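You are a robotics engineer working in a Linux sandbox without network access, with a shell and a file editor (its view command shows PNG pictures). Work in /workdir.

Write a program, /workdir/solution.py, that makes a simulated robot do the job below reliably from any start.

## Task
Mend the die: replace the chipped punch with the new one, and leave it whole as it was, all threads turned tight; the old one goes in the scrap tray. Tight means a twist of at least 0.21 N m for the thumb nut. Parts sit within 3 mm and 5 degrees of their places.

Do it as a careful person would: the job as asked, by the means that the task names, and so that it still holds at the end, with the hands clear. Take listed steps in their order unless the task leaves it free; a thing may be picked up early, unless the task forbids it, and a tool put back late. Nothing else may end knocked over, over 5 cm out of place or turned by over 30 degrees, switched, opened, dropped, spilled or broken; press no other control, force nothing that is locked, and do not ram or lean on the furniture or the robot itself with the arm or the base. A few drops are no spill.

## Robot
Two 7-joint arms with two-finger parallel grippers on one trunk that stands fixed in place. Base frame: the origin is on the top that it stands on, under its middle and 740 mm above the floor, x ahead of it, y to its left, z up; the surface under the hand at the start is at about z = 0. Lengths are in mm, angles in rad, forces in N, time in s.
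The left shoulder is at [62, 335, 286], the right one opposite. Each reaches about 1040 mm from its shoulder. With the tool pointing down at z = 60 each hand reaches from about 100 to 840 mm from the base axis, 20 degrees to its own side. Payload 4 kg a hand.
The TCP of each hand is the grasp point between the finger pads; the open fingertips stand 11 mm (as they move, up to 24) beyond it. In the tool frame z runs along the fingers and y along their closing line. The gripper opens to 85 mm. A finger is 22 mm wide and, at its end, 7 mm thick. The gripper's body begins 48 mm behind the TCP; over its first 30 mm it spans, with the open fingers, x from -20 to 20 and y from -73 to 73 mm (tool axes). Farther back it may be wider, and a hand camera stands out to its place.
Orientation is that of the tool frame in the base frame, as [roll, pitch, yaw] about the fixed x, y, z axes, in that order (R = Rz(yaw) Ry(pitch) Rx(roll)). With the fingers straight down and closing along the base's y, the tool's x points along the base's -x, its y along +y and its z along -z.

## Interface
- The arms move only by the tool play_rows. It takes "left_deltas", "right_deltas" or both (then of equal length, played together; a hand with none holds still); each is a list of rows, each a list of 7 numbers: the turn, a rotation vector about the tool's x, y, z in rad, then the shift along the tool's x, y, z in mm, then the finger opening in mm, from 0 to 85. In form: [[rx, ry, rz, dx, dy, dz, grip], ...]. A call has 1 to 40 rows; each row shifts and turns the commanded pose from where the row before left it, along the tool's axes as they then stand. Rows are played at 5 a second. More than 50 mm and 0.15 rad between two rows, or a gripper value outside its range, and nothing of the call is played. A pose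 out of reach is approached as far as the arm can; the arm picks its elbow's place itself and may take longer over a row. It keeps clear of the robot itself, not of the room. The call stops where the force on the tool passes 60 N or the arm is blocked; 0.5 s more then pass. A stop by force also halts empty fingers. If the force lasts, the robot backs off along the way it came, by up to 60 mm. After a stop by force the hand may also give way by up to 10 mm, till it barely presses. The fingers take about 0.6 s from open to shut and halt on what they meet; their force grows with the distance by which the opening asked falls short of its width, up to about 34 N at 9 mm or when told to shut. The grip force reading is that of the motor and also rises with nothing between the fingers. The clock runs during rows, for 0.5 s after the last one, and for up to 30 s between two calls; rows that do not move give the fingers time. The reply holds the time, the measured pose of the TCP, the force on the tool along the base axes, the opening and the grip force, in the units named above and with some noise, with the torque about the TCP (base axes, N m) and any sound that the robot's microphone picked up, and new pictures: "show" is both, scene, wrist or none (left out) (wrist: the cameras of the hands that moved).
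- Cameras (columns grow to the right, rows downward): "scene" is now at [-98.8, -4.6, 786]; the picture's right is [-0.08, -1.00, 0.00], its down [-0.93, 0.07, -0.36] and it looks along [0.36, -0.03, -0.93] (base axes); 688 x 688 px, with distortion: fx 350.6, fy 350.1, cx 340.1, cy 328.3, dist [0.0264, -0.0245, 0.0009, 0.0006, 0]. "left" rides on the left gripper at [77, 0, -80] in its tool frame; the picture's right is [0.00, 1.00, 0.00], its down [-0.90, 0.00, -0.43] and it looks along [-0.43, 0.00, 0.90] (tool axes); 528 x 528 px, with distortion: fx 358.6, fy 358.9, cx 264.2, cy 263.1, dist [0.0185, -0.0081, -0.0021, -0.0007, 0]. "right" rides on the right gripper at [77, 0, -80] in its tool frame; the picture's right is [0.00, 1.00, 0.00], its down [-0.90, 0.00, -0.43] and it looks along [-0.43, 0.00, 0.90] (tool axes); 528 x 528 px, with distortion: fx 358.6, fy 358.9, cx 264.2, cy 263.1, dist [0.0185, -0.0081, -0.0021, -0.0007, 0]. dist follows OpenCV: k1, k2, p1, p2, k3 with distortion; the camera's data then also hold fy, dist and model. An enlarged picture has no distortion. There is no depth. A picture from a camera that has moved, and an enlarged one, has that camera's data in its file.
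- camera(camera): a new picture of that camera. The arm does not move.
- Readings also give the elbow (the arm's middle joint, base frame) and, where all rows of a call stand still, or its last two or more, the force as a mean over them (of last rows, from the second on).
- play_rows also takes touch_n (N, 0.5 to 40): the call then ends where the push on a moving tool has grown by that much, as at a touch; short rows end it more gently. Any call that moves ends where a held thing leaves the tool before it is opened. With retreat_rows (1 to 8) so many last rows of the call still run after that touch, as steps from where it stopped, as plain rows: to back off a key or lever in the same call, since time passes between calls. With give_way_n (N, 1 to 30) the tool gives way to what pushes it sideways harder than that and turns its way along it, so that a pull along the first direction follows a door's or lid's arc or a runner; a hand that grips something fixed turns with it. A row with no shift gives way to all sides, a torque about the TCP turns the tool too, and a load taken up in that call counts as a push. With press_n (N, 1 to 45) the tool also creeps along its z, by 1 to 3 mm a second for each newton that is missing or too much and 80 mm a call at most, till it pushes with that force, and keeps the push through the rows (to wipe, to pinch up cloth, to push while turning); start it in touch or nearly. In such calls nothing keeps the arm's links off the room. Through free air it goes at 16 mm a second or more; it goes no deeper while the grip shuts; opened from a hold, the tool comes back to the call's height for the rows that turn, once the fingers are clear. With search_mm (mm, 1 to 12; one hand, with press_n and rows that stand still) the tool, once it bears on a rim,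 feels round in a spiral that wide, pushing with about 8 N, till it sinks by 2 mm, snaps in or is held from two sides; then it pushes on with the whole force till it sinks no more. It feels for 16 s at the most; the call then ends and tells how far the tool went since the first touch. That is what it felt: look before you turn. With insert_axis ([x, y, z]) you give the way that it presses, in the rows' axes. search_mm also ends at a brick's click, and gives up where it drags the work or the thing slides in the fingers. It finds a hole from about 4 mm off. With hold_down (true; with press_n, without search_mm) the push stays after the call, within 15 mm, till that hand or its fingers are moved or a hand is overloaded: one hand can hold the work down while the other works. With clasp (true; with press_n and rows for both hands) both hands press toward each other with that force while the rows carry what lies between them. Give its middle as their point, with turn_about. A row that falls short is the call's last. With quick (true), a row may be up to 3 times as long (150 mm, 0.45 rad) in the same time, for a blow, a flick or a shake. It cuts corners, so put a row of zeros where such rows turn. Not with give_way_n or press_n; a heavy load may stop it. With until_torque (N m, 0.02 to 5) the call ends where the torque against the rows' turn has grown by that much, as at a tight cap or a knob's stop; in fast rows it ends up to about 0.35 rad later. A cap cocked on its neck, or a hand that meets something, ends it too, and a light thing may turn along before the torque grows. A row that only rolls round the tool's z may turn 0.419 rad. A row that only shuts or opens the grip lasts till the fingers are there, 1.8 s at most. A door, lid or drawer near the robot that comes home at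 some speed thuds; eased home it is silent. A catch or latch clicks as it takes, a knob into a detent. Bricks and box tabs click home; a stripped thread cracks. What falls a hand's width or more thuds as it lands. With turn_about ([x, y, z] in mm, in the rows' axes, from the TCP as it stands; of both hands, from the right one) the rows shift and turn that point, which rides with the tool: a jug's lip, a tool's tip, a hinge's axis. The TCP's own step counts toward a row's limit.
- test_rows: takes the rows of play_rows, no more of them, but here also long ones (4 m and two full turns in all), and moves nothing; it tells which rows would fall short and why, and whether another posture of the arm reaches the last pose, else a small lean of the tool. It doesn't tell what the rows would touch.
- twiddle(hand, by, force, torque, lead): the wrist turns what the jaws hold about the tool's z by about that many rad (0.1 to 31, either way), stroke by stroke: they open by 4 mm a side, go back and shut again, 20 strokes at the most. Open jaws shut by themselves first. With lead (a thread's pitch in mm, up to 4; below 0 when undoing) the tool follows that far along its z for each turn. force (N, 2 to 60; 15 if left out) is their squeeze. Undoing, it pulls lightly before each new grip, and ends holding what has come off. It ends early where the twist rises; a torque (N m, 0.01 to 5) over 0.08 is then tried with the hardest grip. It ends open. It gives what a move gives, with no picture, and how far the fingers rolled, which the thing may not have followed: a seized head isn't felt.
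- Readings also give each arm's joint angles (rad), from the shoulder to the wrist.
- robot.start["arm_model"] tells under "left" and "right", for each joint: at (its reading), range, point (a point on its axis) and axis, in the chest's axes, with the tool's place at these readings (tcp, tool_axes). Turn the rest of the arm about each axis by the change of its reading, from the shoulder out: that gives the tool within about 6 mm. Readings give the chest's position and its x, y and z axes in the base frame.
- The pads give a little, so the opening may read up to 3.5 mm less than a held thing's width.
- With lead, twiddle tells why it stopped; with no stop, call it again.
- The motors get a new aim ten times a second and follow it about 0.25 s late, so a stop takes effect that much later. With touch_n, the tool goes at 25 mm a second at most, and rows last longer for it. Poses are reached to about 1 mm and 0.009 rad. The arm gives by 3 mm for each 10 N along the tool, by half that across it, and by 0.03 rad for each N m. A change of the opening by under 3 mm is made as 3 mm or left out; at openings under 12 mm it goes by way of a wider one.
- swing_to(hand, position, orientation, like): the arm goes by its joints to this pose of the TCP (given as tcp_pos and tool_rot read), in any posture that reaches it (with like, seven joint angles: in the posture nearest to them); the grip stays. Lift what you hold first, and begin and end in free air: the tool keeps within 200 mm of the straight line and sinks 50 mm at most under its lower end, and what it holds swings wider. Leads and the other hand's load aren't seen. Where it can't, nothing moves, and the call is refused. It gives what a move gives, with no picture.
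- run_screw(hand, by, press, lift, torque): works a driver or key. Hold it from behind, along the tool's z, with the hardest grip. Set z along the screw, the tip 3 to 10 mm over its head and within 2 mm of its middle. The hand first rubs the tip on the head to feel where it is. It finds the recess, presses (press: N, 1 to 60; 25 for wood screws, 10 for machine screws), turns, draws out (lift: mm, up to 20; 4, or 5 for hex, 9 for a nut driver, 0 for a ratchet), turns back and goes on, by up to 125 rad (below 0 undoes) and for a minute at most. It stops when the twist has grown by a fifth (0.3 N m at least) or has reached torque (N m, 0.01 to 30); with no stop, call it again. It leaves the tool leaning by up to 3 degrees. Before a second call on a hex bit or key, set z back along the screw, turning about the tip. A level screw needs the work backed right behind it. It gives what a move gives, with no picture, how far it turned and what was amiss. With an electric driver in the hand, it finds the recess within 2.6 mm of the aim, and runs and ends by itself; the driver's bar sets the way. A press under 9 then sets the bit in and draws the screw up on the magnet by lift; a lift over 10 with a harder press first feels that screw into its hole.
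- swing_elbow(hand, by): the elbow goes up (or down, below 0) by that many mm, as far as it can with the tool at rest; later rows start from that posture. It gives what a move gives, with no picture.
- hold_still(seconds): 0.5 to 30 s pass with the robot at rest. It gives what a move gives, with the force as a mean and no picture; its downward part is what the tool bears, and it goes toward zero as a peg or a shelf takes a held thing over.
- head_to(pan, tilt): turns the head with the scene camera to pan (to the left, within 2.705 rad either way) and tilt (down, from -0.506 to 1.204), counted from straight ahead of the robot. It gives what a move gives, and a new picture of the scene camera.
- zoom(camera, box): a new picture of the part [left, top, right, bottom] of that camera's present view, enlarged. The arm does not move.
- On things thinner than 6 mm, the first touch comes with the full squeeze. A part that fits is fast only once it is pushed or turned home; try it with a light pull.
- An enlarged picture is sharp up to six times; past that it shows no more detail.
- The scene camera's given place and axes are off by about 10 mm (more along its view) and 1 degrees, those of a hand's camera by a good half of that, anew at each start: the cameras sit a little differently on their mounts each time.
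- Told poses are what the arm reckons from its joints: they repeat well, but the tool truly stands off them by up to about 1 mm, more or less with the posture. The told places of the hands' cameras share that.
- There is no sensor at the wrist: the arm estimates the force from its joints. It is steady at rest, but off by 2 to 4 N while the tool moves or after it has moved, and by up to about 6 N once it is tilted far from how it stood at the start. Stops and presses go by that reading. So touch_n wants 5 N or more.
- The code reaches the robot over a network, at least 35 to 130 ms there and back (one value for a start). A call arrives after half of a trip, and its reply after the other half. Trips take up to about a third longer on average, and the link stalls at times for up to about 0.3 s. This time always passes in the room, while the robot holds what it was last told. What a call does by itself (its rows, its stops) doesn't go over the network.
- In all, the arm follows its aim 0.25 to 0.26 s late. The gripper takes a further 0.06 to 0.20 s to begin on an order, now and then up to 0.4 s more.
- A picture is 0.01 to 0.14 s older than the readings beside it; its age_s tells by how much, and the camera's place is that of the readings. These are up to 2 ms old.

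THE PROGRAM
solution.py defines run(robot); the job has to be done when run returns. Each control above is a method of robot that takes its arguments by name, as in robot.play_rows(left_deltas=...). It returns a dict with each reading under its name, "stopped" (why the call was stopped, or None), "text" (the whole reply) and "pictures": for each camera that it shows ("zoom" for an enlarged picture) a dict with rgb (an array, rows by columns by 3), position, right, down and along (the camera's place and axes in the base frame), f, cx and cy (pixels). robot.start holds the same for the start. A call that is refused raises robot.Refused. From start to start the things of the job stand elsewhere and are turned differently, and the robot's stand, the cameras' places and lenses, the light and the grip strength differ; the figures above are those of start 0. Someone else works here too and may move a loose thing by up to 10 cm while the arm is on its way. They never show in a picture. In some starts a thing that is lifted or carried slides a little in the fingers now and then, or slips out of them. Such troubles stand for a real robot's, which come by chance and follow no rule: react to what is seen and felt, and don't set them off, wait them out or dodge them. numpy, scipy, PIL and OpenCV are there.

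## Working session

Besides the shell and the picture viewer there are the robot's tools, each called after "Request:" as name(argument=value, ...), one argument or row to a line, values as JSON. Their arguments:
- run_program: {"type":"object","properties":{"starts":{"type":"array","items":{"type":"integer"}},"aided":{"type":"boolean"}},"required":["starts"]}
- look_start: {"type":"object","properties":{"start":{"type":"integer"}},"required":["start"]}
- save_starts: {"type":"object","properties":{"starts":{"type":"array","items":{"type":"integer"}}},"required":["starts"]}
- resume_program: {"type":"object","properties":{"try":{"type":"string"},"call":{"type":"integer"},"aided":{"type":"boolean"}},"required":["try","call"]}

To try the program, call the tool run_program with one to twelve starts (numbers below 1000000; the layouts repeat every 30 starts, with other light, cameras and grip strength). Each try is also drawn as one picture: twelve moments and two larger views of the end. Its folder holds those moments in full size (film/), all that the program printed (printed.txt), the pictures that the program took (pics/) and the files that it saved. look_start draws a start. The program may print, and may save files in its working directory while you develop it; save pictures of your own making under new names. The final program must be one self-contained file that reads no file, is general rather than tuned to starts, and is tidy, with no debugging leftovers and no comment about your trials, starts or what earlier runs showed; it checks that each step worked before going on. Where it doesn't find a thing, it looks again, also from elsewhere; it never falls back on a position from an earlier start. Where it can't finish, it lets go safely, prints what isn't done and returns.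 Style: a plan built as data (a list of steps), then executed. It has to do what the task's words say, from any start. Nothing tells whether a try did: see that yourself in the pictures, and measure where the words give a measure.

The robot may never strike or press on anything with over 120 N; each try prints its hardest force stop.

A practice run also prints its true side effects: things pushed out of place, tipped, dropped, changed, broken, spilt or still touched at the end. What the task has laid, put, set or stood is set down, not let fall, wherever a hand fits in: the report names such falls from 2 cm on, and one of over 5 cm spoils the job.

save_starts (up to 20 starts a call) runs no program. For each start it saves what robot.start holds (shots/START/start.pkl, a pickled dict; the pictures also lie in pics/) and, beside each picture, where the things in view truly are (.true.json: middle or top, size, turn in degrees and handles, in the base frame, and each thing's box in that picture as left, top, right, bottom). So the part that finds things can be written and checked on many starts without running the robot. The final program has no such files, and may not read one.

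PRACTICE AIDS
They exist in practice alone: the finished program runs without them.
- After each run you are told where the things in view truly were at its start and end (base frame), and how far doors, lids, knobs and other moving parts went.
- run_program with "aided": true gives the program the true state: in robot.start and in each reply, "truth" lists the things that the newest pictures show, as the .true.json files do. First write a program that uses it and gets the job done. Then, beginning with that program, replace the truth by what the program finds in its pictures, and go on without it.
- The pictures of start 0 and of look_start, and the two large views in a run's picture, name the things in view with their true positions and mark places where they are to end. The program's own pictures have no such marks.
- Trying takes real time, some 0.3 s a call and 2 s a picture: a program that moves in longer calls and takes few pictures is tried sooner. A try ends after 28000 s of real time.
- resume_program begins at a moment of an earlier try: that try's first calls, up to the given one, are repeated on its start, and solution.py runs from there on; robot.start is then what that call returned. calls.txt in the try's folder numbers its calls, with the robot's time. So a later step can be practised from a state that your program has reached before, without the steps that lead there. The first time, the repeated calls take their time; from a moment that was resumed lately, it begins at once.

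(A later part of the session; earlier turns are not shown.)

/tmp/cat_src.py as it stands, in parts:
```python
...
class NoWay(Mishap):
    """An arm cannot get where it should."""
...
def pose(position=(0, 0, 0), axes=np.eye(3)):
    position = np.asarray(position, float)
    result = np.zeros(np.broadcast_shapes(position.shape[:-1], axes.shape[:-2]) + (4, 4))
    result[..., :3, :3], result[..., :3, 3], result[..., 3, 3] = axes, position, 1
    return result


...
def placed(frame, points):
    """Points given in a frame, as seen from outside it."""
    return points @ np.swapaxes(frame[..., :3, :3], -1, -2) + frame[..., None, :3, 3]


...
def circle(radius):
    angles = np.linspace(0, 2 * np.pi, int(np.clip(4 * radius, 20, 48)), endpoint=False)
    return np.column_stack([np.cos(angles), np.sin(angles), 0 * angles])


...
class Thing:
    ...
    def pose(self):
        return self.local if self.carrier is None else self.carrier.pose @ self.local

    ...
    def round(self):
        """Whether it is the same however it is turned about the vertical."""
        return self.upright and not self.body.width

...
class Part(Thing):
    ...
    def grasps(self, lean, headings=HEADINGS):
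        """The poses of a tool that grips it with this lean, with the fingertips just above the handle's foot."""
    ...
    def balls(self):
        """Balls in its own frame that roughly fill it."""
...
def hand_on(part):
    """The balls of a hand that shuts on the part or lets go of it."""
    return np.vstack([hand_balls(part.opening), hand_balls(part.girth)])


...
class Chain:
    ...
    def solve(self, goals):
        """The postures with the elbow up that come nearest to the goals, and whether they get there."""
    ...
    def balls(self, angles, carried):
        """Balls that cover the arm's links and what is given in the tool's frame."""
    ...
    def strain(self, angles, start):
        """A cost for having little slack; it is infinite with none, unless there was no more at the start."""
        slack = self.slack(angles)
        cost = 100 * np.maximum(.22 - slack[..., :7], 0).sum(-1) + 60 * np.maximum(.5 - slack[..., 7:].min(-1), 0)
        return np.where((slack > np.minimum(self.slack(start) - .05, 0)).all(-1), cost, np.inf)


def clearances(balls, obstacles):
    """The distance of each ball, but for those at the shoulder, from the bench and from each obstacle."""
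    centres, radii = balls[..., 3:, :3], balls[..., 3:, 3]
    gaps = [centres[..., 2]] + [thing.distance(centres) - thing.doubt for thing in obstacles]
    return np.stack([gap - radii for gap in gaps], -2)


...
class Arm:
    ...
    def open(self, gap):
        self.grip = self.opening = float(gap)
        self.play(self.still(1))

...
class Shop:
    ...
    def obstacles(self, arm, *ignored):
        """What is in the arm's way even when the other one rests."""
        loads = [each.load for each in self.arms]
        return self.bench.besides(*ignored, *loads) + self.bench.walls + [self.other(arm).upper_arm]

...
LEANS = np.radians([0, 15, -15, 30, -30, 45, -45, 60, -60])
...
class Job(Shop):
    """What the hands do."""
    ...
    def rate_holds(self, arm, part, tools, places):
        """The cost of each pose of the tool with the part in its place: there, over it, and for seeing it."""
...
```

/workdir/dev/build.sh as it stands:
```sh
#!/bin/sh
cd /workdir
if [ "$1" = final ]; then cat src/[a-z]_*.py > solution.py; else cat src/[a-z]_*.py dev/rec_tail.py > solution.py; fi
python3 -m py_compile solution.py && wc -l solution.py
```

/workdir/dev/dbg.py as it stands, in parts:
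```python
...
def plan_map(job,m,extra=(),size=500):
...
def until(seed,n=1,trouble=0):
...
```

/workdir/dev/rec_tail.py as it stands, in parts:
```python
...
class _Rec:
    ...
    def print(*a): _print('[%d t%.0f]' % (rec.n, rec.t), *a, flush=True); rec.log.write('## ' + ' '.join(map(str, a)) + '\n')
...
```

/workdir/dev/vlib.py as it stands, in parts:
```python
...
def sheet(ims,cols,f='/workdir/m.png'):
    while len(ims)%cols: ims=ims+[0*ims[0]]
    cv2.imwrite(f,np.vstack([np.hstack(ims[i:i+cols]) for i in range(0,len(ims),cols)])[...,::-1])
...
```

```bash
cd /workdir; cat dev/mock.py | cut -c1-260
```

```text
exec(open('/workdir/dev/vlib.py').read())
import copy
LAY=pickle.load(open('/workdir/dev/layouts.pkl','rb'))
PAINT={'die':[((60,70,105),(35,45,80)),((40,50,60),(30,40,50)),((150,150,150),(70,90,80))]+[((110,110,110),(60,65,60))]*2+[((120,120,120),(90,100,90))]*2+[((175,175,175),(90,95,90))]*2,
 'backing plate':[((15,90,170),(10,60,110))],'shank plate':[((25,25,35),(15,45,40)),((150,150,150),(70,80,70))],
 'first nut':[((170,130,10),(70,80,10))],'second nut':[((170,130,10),(70,80,10))],
 'new punch':[((190,140,10),(70,80,10))]*3,'chipped punch':[((190,15,15),(130,8,8))]+[((30,30,30),(25,25,25))]*2,
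 'scrap tray':[None,None,((160,8,18),(120,8,14))]+[((190,12,22),(130,8,14))]*4,'rack':[((230,225,210),(140,140,130)),((170,170,170),(100,100,100))],
 'leaflet':[((190,185,175),(120,120,110)),None]}
class Refused(Exception): pass
class Mock:
    Refused=Refused
    def __init__(s,seed,trouble=0,verbose=False):
        s.rng=r=np.random.default_rng(seed); st=start_of(seed); T=truth_of(seed); L=LAY[seed%30]; s.t=0; s.log=[]; s.calls=Counter(); s.trouble=trouble; s.verbose=verbose
        s.chain={h:Chain(st['arm_model'][h],st['chest position']) for h in('left','right')}
        s.q={h:np.array(st[h+'_joint angles']) for h in s.chain}; s.cmd={h:s.chain[h].forward(s.q[h])[0] for h in s.chain}; s.told=dict(s.cmd)
        s.gap={h:85. for h in s.chain}; s.held={h:None for h in s.chain}; s.tq={h:0 for h in s.chain}; s.terr={h:r.normal(0,.4,3) for h in s.chain}
        s.pic={c:{k:v for k,v in p.items() if k not in('dist','fy')} for c,p in st['pictures'].items()}
        s.mount={h:inv(pose(st[h+'_tcp_pos'],Rotation.from_euler('xyz',st[h+'_tool_rot']).as_matrix()))@camera_pose(s.pic[h]) for h in s.chain}
        s.cerr={c:pose(r.normal(0,1,3)*np.array([5,5,9])*k,turn(r.normal(0,.01,3)*k)) for c,k in(('scene',1),('left',.55),('right',.55))}
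        a=1.2; s.scene=pose((-98,0,786),np.column_stack([[0,-1,0],[-np.sin(a),0,-np.cos(a)],[np.cos(a),0,-np.sin(a)]]))
        s.b=b=Bench([c.points[0]*(1,1,0) for c in s.chain.values()])
        def at(n): t=T[n]; return flat(*t.get('centre',t.get('top'))[:2],np.radians(t['yaw']))
        b.die.pose=at('die base'); b.tray.pose=at('scrap tray'); off=pose((b.die.pose-L['die'])[:3,3])
        b.new_punch.pose=at('punch') if 'punch' in T else flat(200,-400)
        if T.get('punch',{}).get('tilt',0)>10: b.new_punch.pose=flat(-14,156,np.radians(160))@pose((-22,0,0))@PUNCH_LYING
        b.rack.pose=off@L['rack']; b.leaflet.pose=off@L['leaflet']; b.top=Thing('mat',(Solid(*L['top'][:2],-400,400),),off@L['top'][2])
        b.walls=[Thing('wall',(Solid(600,3000,-500,2000,x=310),),off@w) for w in L['walls']]
        for t in b.things: t.found=True
        for t in b.fixtures: t.doubt=0
        s.h={n:0. for n in b.nuts}; s.wound={n:.3 for n in b.nuts}; s.moved=False; s.slipat=r.integers(150,900) if trouble&2 else -1; s.carry=0
        s.start=dict(st); s.start.update(s.reply())
    def note(s,m):
        if not s.log or s.log[-1][1][:30]!=m[:30]:
            s.log.append((round(s.t),m))
            if s.verbose: print('   MOCK %.0f %s'%(s.t,m))
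    def true(s,h,T=None): return pose(s.terr[h])@(s.told[h] if T is None else T)
    def reply(s,stopped=None,text=''):
        r=dict(t=s.t,stopped=stopped,text=text,pictures={})
        for h in s.chain:
            T=s.told[h]; r[h+'_tcp_pos']=T[:3,3].round(1); r[h+'_tool_rot']=Rotation.from_matrix(T[:3,:3]).as_euler('xyz').round(3)
            r[h+'_finger_gap']=s.gap[h]; r[h+'_joint angles']=s.q[h].round(3); r[h+'_ft_torque']=[0,0,s.tq[h]+s.rng.normal(0,.01)]; r[h+'_contact_force']=[0,0,0]; r[h+'_grip_force']=0
        if 'pictures' in getattr(s,'_keep',{}): pass
        return r if s.t else {k:v for k,v in r.items() if k!='pictures'}
    def ik(s,h,q,T,n=3):
        c=s.chain[h]
        for _ in range(n): q=np.clip(c.toward(q,T)[0],*c.limits.T)
        return q,c.toward(q,T)[1]
    def hits(s,h,q,T):
        b=s.b; hand=hand_balls(s.gap[h]); p=s.held[h]
        links=s.chain[h].balls(q,np.zeros((0,4)))[3:]; B=np.vstack([links,balls_at(s.true(h,T),hand)])
        out=[('bench',(B[:,2]-B[:,3]).min())]+[(t.name,(t.distance(B[:,:3])-B[:,3]).min()) for t in b.things+b.fixtures+b.walls if t is not p]
        o='left' if h=='right' else 'right'; O=s.chain[o].balls(s.q[o],hand_balls(s.gap[o]))
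        out.append(('other arm',(norm(B[:,None,:3]-O[:,:3],axis=-1)-B[:,3:]-O[:,3]).min()))
        return min(out,key=lambda e:e[1])
    def floor(s,p,P):
        b=s.b; D=inv(b.die.pose)@P
        if abs(D[0,3])<80 and abs(D[1,3])<48 and P[2,2]>.9:
            pts=np.array([[-52,0,0],[52,0,0.]]) if p.body.width else np.zeros((1,3))
            e=min(norm((placed(D,pts)-placed(p.seat@spun(k),pts))[:,:2],axis=-1).max() for k in(0,np.pi))
            if p.body.width: return p.seat[2,3] if e<1 or(e<3 and D[2,3]<92) else 93 if e<3 else 115
            if p in b.nuts: return p.seat[2,3] if e<.9 or(e<3 and D[2,3]<114) else 115
            return 40 if e<2.5 or(e<4 and D[2,3]<68) else 70
        Y=inv(b.tray.pose)@P
        low=0 if P[2,2]>.9 else 2.5 if p.body.flanks else 14.7
        return low+(4 if abs(Y[0,3])<60 and abs(Y[1,3])<45 else 0)
    def threaded(s,p): return p in s.h and p.carrier is s.b.die
    def test_rows(s,**k):
        s.calls['test']+=1; s.t+=.1; (key,rows),=k.items(); h=key[:-7]; T=s.cmd[h]; q=s.q[h]; assert 0<len(rows)<=40
        for i,r in enumerate(rows):
            n=int(max(norm(r[:3])/.2,norm(r[3:6])/50))+1
            for j in range(1,n+1):
                q,e=s.ik(h,q,T@pose(np.array(r[3:6])*j/n,turn(np.array(r[:3])*j/n)),2)
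                if e>.005: return s.reply(text='would fall short: row %d'%i)
            T=T@pose(r[3:6],turn(r[:3]))
        return s.reply(text='every row is in reach')
    def release(s,h,slip=False):
        p=s.held[h]; s.held[h]=None; s.tq[h]=0; b=s.b
        if s.threaded(p): return
        P=p.pose.copy(); z=s.floor(p,P); fall=P[2,3]-z
        if fall>12 and not slip: s.note('FALL %s %.0f'%(p.name,fall))
        yaw=heading(P)-np.pi/2
        if P[2,2]>.997 and not(slip and p.body.flanks) or not p.body.flanks or z>20: P=flat(*P[:2,3],yaw,z)
        else:
            s.note('lies %s'%p.name); P=flat(*P[:2,3],bearing(P[:3,2]) if not slip else s.rng.uniform(0,6),4*(z>3))@PUNCH_LYING
        p.carrier=None; p.local=P
        if z>20:
            p.hand_over(b.die)
            if abs(z-p.seat[2,3])<.1: p.local=pose(p.seat[:3,3]+np.r_[s.rng.normal(0,.3,2),0]*(p not in s.h),spun(np.pi*(abs(wrapped(heading(p.local)-np.pi/2))>1.5 and p.body.width>0))[:3,:3])
            else: s.note('MISPLACED %s'%p.name)
            if p in s.h: s.h[p]=THREAD; s.wound[p]=0
        elif z>3 and z<7: p.hand_over(b.tray)
    def fingers(s,h,g):
        p=s.held[h]
        if p and g>p.girth: s.release(h)
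        elif p: return
        if g<s.gap[h]:
            for p in s.b.things[4:]:
                c=placed(inv(s.true(h))@p.pose,p.handle.middle[None])[0]
                if abs(c[0])<14 and abs(c[1])<(s.gap[h]-p.girth)/2+.5 and 2<c[2]<fingertip(p.girth)+2 and g<p.girth:
                    s.held[h]=p; s.gap[h]=p.girth
                    if abs(c[1])>1.5 or abs(c[0])>2 and p.carrier is s.b.die and s.told[h][2,2]<-.99: s.note('OFFGRIP %s %s'%(p.name,c))
                    if not s.threaded(p):
                        me=s; 
                        class C: known=True; pose=property(lambda _:me.true(h))
                        p.hand_over(C()); p.local=pose((0,-c[1],0))@p.local
                    return
        s.gap[h]=g
    def play_rows(s,touch_n=None,until_torque=None,**k):
        s.calls['play']+=1; (key,rows),=k.items(); h=key[:-7]; b=s.b; stopped=None; s.t+=.6
        if not 0<len(rows)<=40: raise Refused('rows')
        for r in rows:
            if norm(r[3:6])>50 or norm(r[:3])>(.419 if norm(r[:2])==0 and norm(r[3:6])==0 else .15 if norm(r[:2])>0 else .21): raise AssertionError('long row %s'%r)
        for r in rows:
            r=np.array(r,float); s.t+=max(.2,norm(r[3:6])/25*bool(touch_n))
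            if abs(r[6]-s.gap[h])>1 and not(s.held[h] and r[6]<s.gap[h]): s.t+=.6; s.fingers(h,r[6])
            if not r[:6].any(): continue
            n=int(norm(r[3:6])/.7)+1 if touch_n else 1; T0=s.cmd[h]
            for j in range(1,n+1):
                T=T0@pose(r[3:6]*j/n,turn(r[:3]*j/n)); p=s.held[h]
                q,e=s.ik(h,s.q[h],T,2 if n>1 else 3)
                if e>.005: s.note('SHORT %s %.3f'%(h,e)); stopped='blocked'; break
                if p and s.threaded(p):
                    if s.h[p]>=THREAD-1e-6 and abs(r[2])<1e-2 and T[2,3]>s.told[h][2,3]+.2:
                        me=s
                        class C: known=True; pose=property(lambda _:me.true(h))
                        p.hand_over(C())
                    elif touch_n and T[2,3]>s.told[h][2,3]: stopped='touch'; break
                    else:
                        a=r[2]/n
                        if s.h[p]<=0 and(a>0 or s.wound[p]>0): s.wound[p]=np.clip(s.wound[p]+3*a,0,.45+.1*(s.b.die.pose[0,3]%2)); s.tq[h]=s.wound[p]*(a>0)
                        else: s.h[p]=np.clip(s.h[p]-a*LEAD,0,THREAD)
                        p.local=pose((*p.seat[:2,3],98+s.h[p]))
                        if until_torque and s.tq[h]>until_torque: stopped='torque'
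                elif p:
                    P=s.true(h,T)@p.local; z=s.floor(p,P)
                    if P[2,3]<z-.3 and P[2,3]<p.pose[2,3]-1e-3:
                        if not touch_n: s.note('RAM %s %.0f %.0f'%(p.name,P[2,3],z))
                        elif z>p.seat[2,3]+1 and z>20: s.note('blocked %s'%p.name)
                        stopped='touch'; break
                    stopped=s.carrying(h,p,P,not touch_n)
                if j==n or touch_n:
                    name,d=s.hits(h,q,T)
                    if d<-.3 and touch_n and d<s.hits(h,s.q[h],s.told[h])[1]: s.note('touch %s'%name); stopped='touch'; break
                    if d<-1: s.note('HIT %s %s %.0f'%(h,name,d))
                s.q[h],s.told[h],s.cmd[h]=q,T,T
                if stopped: break
            if stopped: s.cmd[h]=s.told[h]; break
            s.mover(h)
        return s.reply(stopped)
    def swing_to(s,hand,position,orientation,like):
        s.calls['swing']+=1; h=hand; b=s.b; G=pose(position,Rotation.from_euler('xyz',orientation).as_matrix())
        q1,e=s.ik(h,np.array(like)+s.rng.normal(0,.03)*np.array([1,0,1,0,0,0,0]),G,6)
        if e>.003: raise Refused('no posture')
        q0=s.q[h]; n=int(np.abs(q1-q0).max()/.04)+1; s.t+=.5+np.abs(q1-q0).max()/.33
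        for j in range(1,n+1):
            q=q0+(q1-q0)*j/n; T=s.chain[h].forward(q)[0]; p=s.held[h]; stopped=None
            if p: stopped=s.carrying(h,p,s.true(h,T)@p.local,j%3==0)
            name,d=s.hits(h,q,T)
            if d<-1: s.note('HIT %s %s %.0f'%(h,name,d))
            s.q[h],s.told[h],s.cmd[h]=q,T,T
            if stopped: return s.reply(stopped)
            s.mover(h)
        return s.reply()
    def carrying(s,h,p,P,free):
        b=s.b; z=s.floor(p,P); B=balls_at(P,p.balls())
        if z<20 or P[2,3]>118:
            for t in b.things+b.fixtures+b.walls:
                if t is not p and (t.distance(B[:,:3])-B[:,3]).min()<-3: s.note('LOADHIT %s %s'%(p.name,t.name))
        if p.pose[2,3]>125 and free:
            s.carry+=1
            if s.carry*8>=s.slipat>0 and z<20: s.slipat=-1; s.note('slip out %s'%p.name); s.release(h,True); s.gap[h]=0; return 'the held thing left'
            elif s.trouble&2 and s.rng.random()<.03: s.note('slide %s'%p.name); c=pose(placed(inv(s.true(h)),p.centre[None])[0]); p.local=nudge(c,np.array([s.rng.normal(0,1.5),0,abs(s.rng.normal(0,1.5)),0,s.rng.normal(0,.04),0]))@p.local
    def mover(s,h):
        b=s.b
        if s.trouble&1 and not s.moved:
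            t=[b.new_punch,b.tray,b.die][int(s.b.top.pose[0,3])%3]
            if norm((s.told[h][:3,3]-t.centre)[:2])<150 and 180<s.told[h][2,3]<300:
                s.moved=True; P=t.pose
                for _ in range(200):
                    t.pose=flat(*s.rng.uniform(-70,70,2))@P@spun(s.rng.normal(0,.2))
                    pts=placed(t.pose,grid(*(np.linspace(-.5,.5,5)*k for k in(t.body.length,t.breadth)),[10]))
                    if b.top.distance(pts).max()<-5 and min(o.distance(pts).min() for o in b.besides(*b.group(t),b.old_punch))>25: break
                else: t.pose=P
                s.note('moved %s %s'%(t.name,(t.pose-P)[:2,3]))
    def head_to(s,pan,tilt):
        s.t+=2; r=s.reply(); r['pictures']={'scene':s.picture('scene',None)}; return r
    def zoom(s,camera,box):
        s.calls['zoom']+=1; s.t+=.15; r=s.reply(); r['pictures']={'zoom':s.picture(camera,box)}; return r
    def picture(s,c,box):
        p=s.pic[c]; N=len(p['rgb']); told=s.scene if c=='scene' else s.told[c]@s.mount[c]
        C=(told if c=='scene' else s.true(c)@s.mount[c])@s.cerr[c]
        out=dict(position=told[:3,3],right=told[:3,0],down=told[:3,1],along=told[:3,2],f=p['f'],cx=p['cx'],cy=p['cy'],rgb=p['rgb'])
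        if box is None: return out
        assert 0<=box[0]<box[2]<=N and 0<=box[1]<box[3]<=N,box
        k=N/(box[2]-box[0]); f=p['f']*k; cx=(p['cx']+.5-box[0])*k-.5; cy=(p['cy']+.5-box[1])*k-.5
        u,v=np.meshgrid((np.arange(N,dtype=np.float32)-cx)/f,(np.arange(N,dtype=np.float32)-cy)/f)
        D=(np.dstack([u,v,np.ones_like(u)])@C[:3,:3].T).astype(np.float32); E=C[:3,3]; b=s.b
        Z=np.where(D[...,2]<-1e-3,-E[2]/np.minimum(D[...,2],-1e-3),1e5).astype(np.float32)
        F=inv(b.top.pose); d=D@F[:2,:3].T.astype(np.float32); e=placed(F,E[None])[0]
        d=np.maximum(np.abs(e[0]+Z*d[...,0])-b.top.body.length/2,np.abs(e[1]+Z*d[...,1])-b.top.body.width/2)
        im=np.array([(25,130,95),(200,200,195),(10,50,12)],np.uint8)[(d>0)*1+(d>20)]
        for w in b.walls:
            n=w.pose[:3,0]; t=((w.pose[:3,3]-E)@n+10)/np.maximum(D@n.astype(np.float32),1e-6); m=t<Z; Z[m]=t[m]; im[m]=(170,168,160)
        Ci=inv(C)
        def window(P):
            L=placed(Ci,P)
            if L[:,2].max()<5: return None
            if L[:,2].min()<5: return slice(0,N),slice(0,N)
            px=L[:,:2]/L[:,2:]*f+[cx,cy]; lo=np.clip(px.min(0)-1,0,N).astype(int); hi=np.clip(px.max(0)+2,0,N).astype(int)
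            return None if (hi<=lo).any() else(slice(lo[1],hi[1]),slice(lo[0],hi[0]))
        for t in b.things+b.fixtures:
            P=t.pose; Pi=inv(P)
            for i,so in enumerate(t.solids):
                col=PAINT[t.name][i] if t.name in PAINT else((60,60,75),(50,50,65)) if t.name!='column' else((170,170,170),(150,150,150))
                if col is None: continue
                if not t.upright and t.body.colour=='gold': col=(col[0],(130,105,12))
                half=np.array([so.length,so.width or so.length,so.top-so.bottom])/2; mid=np.array([so.x,so.y,(so.top+so.bottom)/2])
                W=window(placed(P,mid+grid(*[[-1,1]]*3)*half))
                if W is None: continue
                o=(placed(Pi,E[None])[0]-mid).astype(np.float32); dd=D[W]@Pi[:3,:3].T.astype(np.float32)+1e-9; dx,dy,dz=dd[...,0],dd[...,1],dd[...,2]
                za,zb=(-half[2]-o[2])/dz,(half[2]-o[2])/dz; z0,z1=np.minimum(za,zb),np.maximum(za,zb)
                if so.width:
                    xa,xb,ya,yb=(-half[0]-o[0])/dx,(half[0]-o[0])/dx,(-half[1]-o[1])/dy,(half[1]-o[1])/dy
                    t0=np.maximum(np.minimum(xa,xb),np.minimum(ya,yb)); t1=np.minimum(np.maximum(xa,xb),np.maximum(ya,yb))
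                else:
                    A=dx*dx+dy*dy; B=(o[0]*dx+o[1]*dy)/A; Q=B*B-(o[0]**2+o[1]**2-half[0]**2)/A; R=np.sqrt(np.maximum(Q,0)); t0,t1=-B-R,np.where(Q>0,-B+R,-1e9)
                tt=np.maximum(t0,z0); m=(tt<np.minimum(t1,z1))&(tt>1)&(tt<Z[W]); x,y=o[0]+tt*dx,o[1]+tt*dy
                top=m&(z0>=t0)&(dz<0)&((np.abs(x)<half[0]-so.bevel)&(np.abs(y)<half[1]-so.bevel) if so.width else np.hypot(x,y)<half[0]-so.bevel)
                Z[W][m]=tt[m]; im[W][m]=col[1]; im[W][top]=col[0]
                for hx,hd in so.holes: im[W][top&(np.hypot(x-hx,y)<hd/2)]=(60,60,55) if t.name=='shank plate' else(25,25,20)
        for h in s.chain:
            for x in np.vstack([s.chain[h].balls(s.q[h],np.zeros((0,4)))*[1,1,1,.85],balls_at(s.true(h),hand_balls(s.gap[h]))*[1,1,1,.95]]):
                L=placed(Ci,x[None,:3])[0]
                if L[2]>x[3]+5:
                    W=window(x[:3]+grid(*[[-1,1]]*3)*x[3]*.8) if L[2]>1.5*x[3]+6 else None
                    if W is None: continue
                    dd=D[W]; A=(dd*dd).sum(-1); B=dd@(x[:3]-E).astype(np.float32)/A; Q=B*B-(L@L-x[3]**2)/A; tt=B-np.sqrt(np.maximum(Q,0)); m=(Q>0)&(tt<Z[W]); Z[W][m]=tt[m]; im[W][m]=(12,12,12) if x[3]<35 else(180,180,180)
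        out.update(f=f,cx=cx,cy=cy,rgb=im); s.last=im; return out
    def verdict(s):
        b=s.b; bad=[p.name for p in b.plates+[b.new_punch] if p.carrier is not b.die or norm((p.local-p.seat)[:3,3])>2 or(p.body.width and p.local[0,0]<0)]
        bad+=[n.name for n in b.nuts if n.carrier is not b.die or s.h[n]>0 or s.wound[n]<.21]+['old']*(b.old_punch.carrier is not b.tray)
        return bad
if __name__=='__main__':
    import io,contextlib,traceback
    verbose='-v' in sys.argv; tr=int(next((a[2:] for a in sys.argv if a.startswith('-t')),0))
    for seed in [int(a) for a in sys.argv[1:] if a[0]!='-']:
        m=Mock(seed,tr,verbose); t0=time.time(); buf=io.StringIO()
        try:
            with contextlib.redirect_stdout(sys.stdout if verbose else buf): run(m)
        except Exception: print(traceback.format_exc()[-1500:])
        mis=[l.strip() for l in buf.getvalue().splitlines() if l.startswith('  ')]
        print(seed,'BAD' if m.verdict() else 'ok',m.verdict()[:2],'t %.0f real %.0f'%(m.t,time.time()-t0),dict(m.calls),m.log[:8],mis[:5],flush=True)
        if verbose: sheet([m.last],1)
```

```bash
cd /workdir; kill -- -$(cat /tmp/bash_jobs.1000/c25332ad6dd7/pid); sleep 1; export OMP_NUM_THREADS=1 OPENBLAS_NUM_THREADS=1
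cat > dev/d1.py <<'E'
_n=__name__; __name__='x'; exec(open('/workdir/dev/dbg.py').read()); __name__=_n
ims=[]
for a in sys.argv[2:]:
    seed,n=map(int,a.split(':'))
    m,job,fr,box=until(seed,n,3)
    im=plan_map(job,m); k=500/1300; P=lambda p:tuple(np.int32([(650-p[1])*k,(850-p[0])*k]).tolist())
    for t in m.b.things[4:]:
        s=t.solids[0]; pts=np.array([[-1,-1,0],[1,-1,0],[1,1,0],[-1,1,0]])*[s.length/2,s.width/2,0] if s.width else circle(9)*s.length/2
        cv2.polylines(im,[np.array([P(p) for p in placed(t.pose,pts)])],True,(255,128,0))
        print('   ',t.name,t.pose[:3,3].round(0),'known' if job.bench[t.name].known else 'LOST', job.bench[t.name].pose[:3,3].round(0))
    ims.append(im)
sheet(ims,2,sys.argv[1])
E
(timeout 560 python3 dev/d1.py /workdir/m1.png 38:2 43:2 > /tmp/o1 2>&1 &  timeout 560 python3 dev/d1.py /workdir/m2.png 42:2 41:2 > /tmp/o2 2>&1; wait); cut -c1-400 /tmp/o1 /tmp/o2
```

```text
38 t768 put back the backing plate | the backing plate is nowhere to be seen | perform>put_on>bring>find [(41, 'moved new punch [-53.18  51.11]'), (231, 'slide second nut'), (397, 'slide first nut'), (653, 'slip out backing plate')]
    first nut [121.  80.   0.] known [320. -21.   0.]
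    second nut [320. -21.   0.] known [120.  80.   0.]
    shank plate [340. 100.   0.] known [340. 100.  -0.]
    backing plate [126.  29.   0.] LOST [115.  31. 146.]
    chipped punch [  63. -135.    4.] known [  63. -135.    4.]
    new punch [212.   5.  40.] known [212.   5.  40.]
43 t682 put back the backing plate | no hold brings the backing plate there | perform>put_on>bring>stopover [(31, 'moved die [-14.55  14.91]'), (224, 'slide second nut'), (390, 'slide first nut'), (477, 'slide backing plate'), (629, 'slide new punch'), (676, 'slip out backing plate')]
    first nut [121. -59.   0.] known [ 240. -180.   -0.]
    second nut [ 240. -179.    0.] known [121. -60.   0.]
    shank plate [ 200. -240.    0.] known [ 200. -239.   -0.]
    backing plate [157. -64.   0.] known [157. -64.  -0.]
    chipped punch [129. 176.   4.] known [129. 175.   4.]
    new punch [217. -46.  40.] known [216. -46.  40.]
42 t714 lift off the backing plate | the backing plate is nowhere to be seen | perform>take_off>find [(40, 'moved new punch [39.75 23.  ]'), (394, 'slide second nut'), (437, 'slide shank plate'), (522, 'slip out backing plate')]
    first nut [ 460. -241.    0.] known [ 460. -241.    0.]
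    second nut [ 459. -321.    0.] known [ 459. -321.    0.]
    shank plate [ 540. -241.    0.] known [ 540. -240.   -0.]
    backing plate [ 232. -128.    0.] LOST [ 226. -118.  149.]
    chipped punch [ 326. -227.   40.] known [ 326. -227.   40.]
    new punch [ 211. -244.    0.] known [ 210. -244.   -0.]
41 t962 screw the second nut on tight | no hold brings the second nut there | perform>put_on>bring>stopover [(71, 'moved scrap tray [-32.28  52.4 ]'), (393, 'slide first nut'), (393, 'slip out first nut'), (421, 'slide shank plate')]
    first nut [ 191. -127.    0.] known [117. -19. 101.]
    second nut [119. -19.  98.] known [ 191. -126.    0.]
    shank plate [124. -71.  88.] known [124. -71.  88.]
    backing plate [124. -71.  70.] known [124. -70.  70.]
    chipped punch [156. 196.   4.] known [156. 197.   4.]
    new punch [124. -71.  40.] known [124. -70.  40.]
```

View /workdir/m1.png

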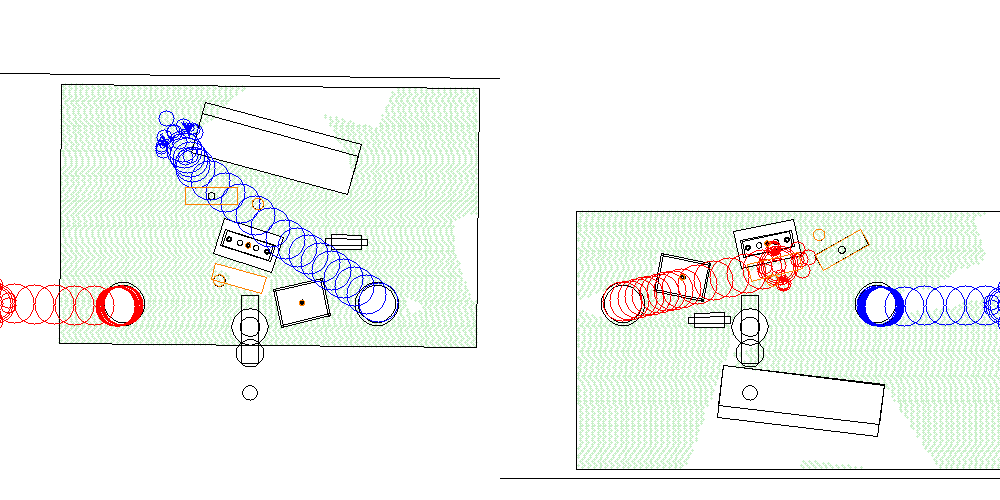

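View /workdir/m2.png

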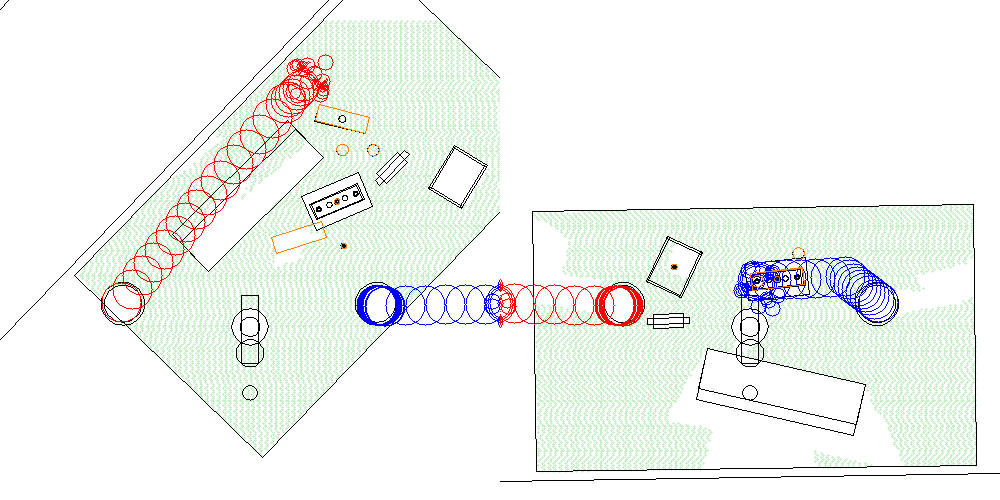

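```bash
cd /workdir; export OMP_NUM_THREADS=1 OPENBLAS_NUM_THREADS=1
cat > dev/d2.py <<'E'
_n=__name__; __name__='x'; exec(open('/workdir/dev/dbg.py').read()); __name__=_n
Job.stopover=lambda s,p,t:(_ for _ in ()).throw(NoWay('stop'))
m,job,fr,box=until(41,2,3)
part=fr['bring']['part']; b=job.bench
print(part.pose, part.doubt, b.die.doubt)
for arm in job.arms:
    obs=job.obstacles(arm,part); names=['bench']+[t.name for t in obs]
    for lean in LEANS[:5]:
        g=part.grasps(lean); q,ok=arm.chain.solve(g); out=[]
        c=job.rate_holds(arm,part,g,np.broadcast_to(part.pose,g.shape))
        for i in range(24):
            if not ok[i]: out.append('-'); continue
            gaps=clearances(arm.chain.balls(q[i],hand_on(part)),obs).min(-1)
            out.append('S' if np.isinf(arm.chain.strain(q[i],arm.angles)) else '%s%.0f'%(names[gaps.argmin()][:4],gaps.min()) if gaps.min()<0 else 'ok%.0f'%c[i])
        print(arm.name,'%.2f'%lean,' '.join(out))
E
timeout 560 python3 dev/d2.py | cut -c1-300
```

```text
41 t962 screw the second nut on tight | stop | perform>put_on>bring><lambda>><genexpr> [(71, 'moved scrap tray [-32.28  52.4 ]'), (393, 'slide first nut'), (393, 'slip out first nut'), (421, 'slide shank plate')]
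[[  -1.     -0.     -0.    190.57]
 [   0.     -1.     -0.   -126.16]
 [  -0.     -0.      1.      0.  ]
 [   0.      0.      0.      1.  ]] 1 1
right 0.00 S S S S S S S S S S S S S S S S S S S S S S S S
right 0.26 S S S S S die-8 die-4 die-6 die-12 S S S back-25 back-25 shan-25 S S S S S S S S S
right -0.26 back-25 back-25 shan-27 S S S S S S S S S S S S S S die-8 die-4 die-6 die-12 die-13 die-15 shan-21
right 0.52 S S S S die-11 die-9 die-5 die-7 S S S S S shan-26 shan-26 shan-26 shan-24 S S S S - - -
right -0.52 shan-26 shan-26 die-27 die-27 shan-24 S S S S - - - S S S S die-11 die-9 die-5 die-7 die-10 die-11 die-13 die-14
left 0.00 back-25 S die-13 shan-23 shan-17 die-6 die-9 shan-4 die-10 shan-15 shan-23 shan-24 back-25 shan-23 die-13 die-13 die-10 die-6 die-2 die-4 die-10 shan-15 shan-23 shan-24
left 0.26 S S S die-13 die-11 die-8 die-4 die-6 die-12 die-13 die-15 S S S S S die-9 die-18 die-18 shan-14 shan-24 shan-25 back-25 back-25
left -0.26 S S S S shan-23 shan-10 die-10 shan-14 shan-24 shan-25 back-25 back-25 die-15 die-15 die-15 die-13 die-11 die-8 die-4 die-6 die-12 die-13 die-15 S
left 0.52 S S S die-11 die-11 die-9 die-5 die-7 die-10 die-11 S S S S S S S die-30 die-33 shan-26 shan-26 die-27 colu-31 die-14
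left -0.52 S S S S S die-30 die-33 shan-26 shan-26 die-27 colu-31 die-14 die-14 die-14 die-13 die-11 die-11 die-9 die-5 die-7 die-10 die-11 S S
```

```bash
cd /workdir; pkill -f mock.py; cp -r src old/src_v7; dev/build.sh; wc -l solution.py
```

```text
1874 solution.py
1874 solution.py
```

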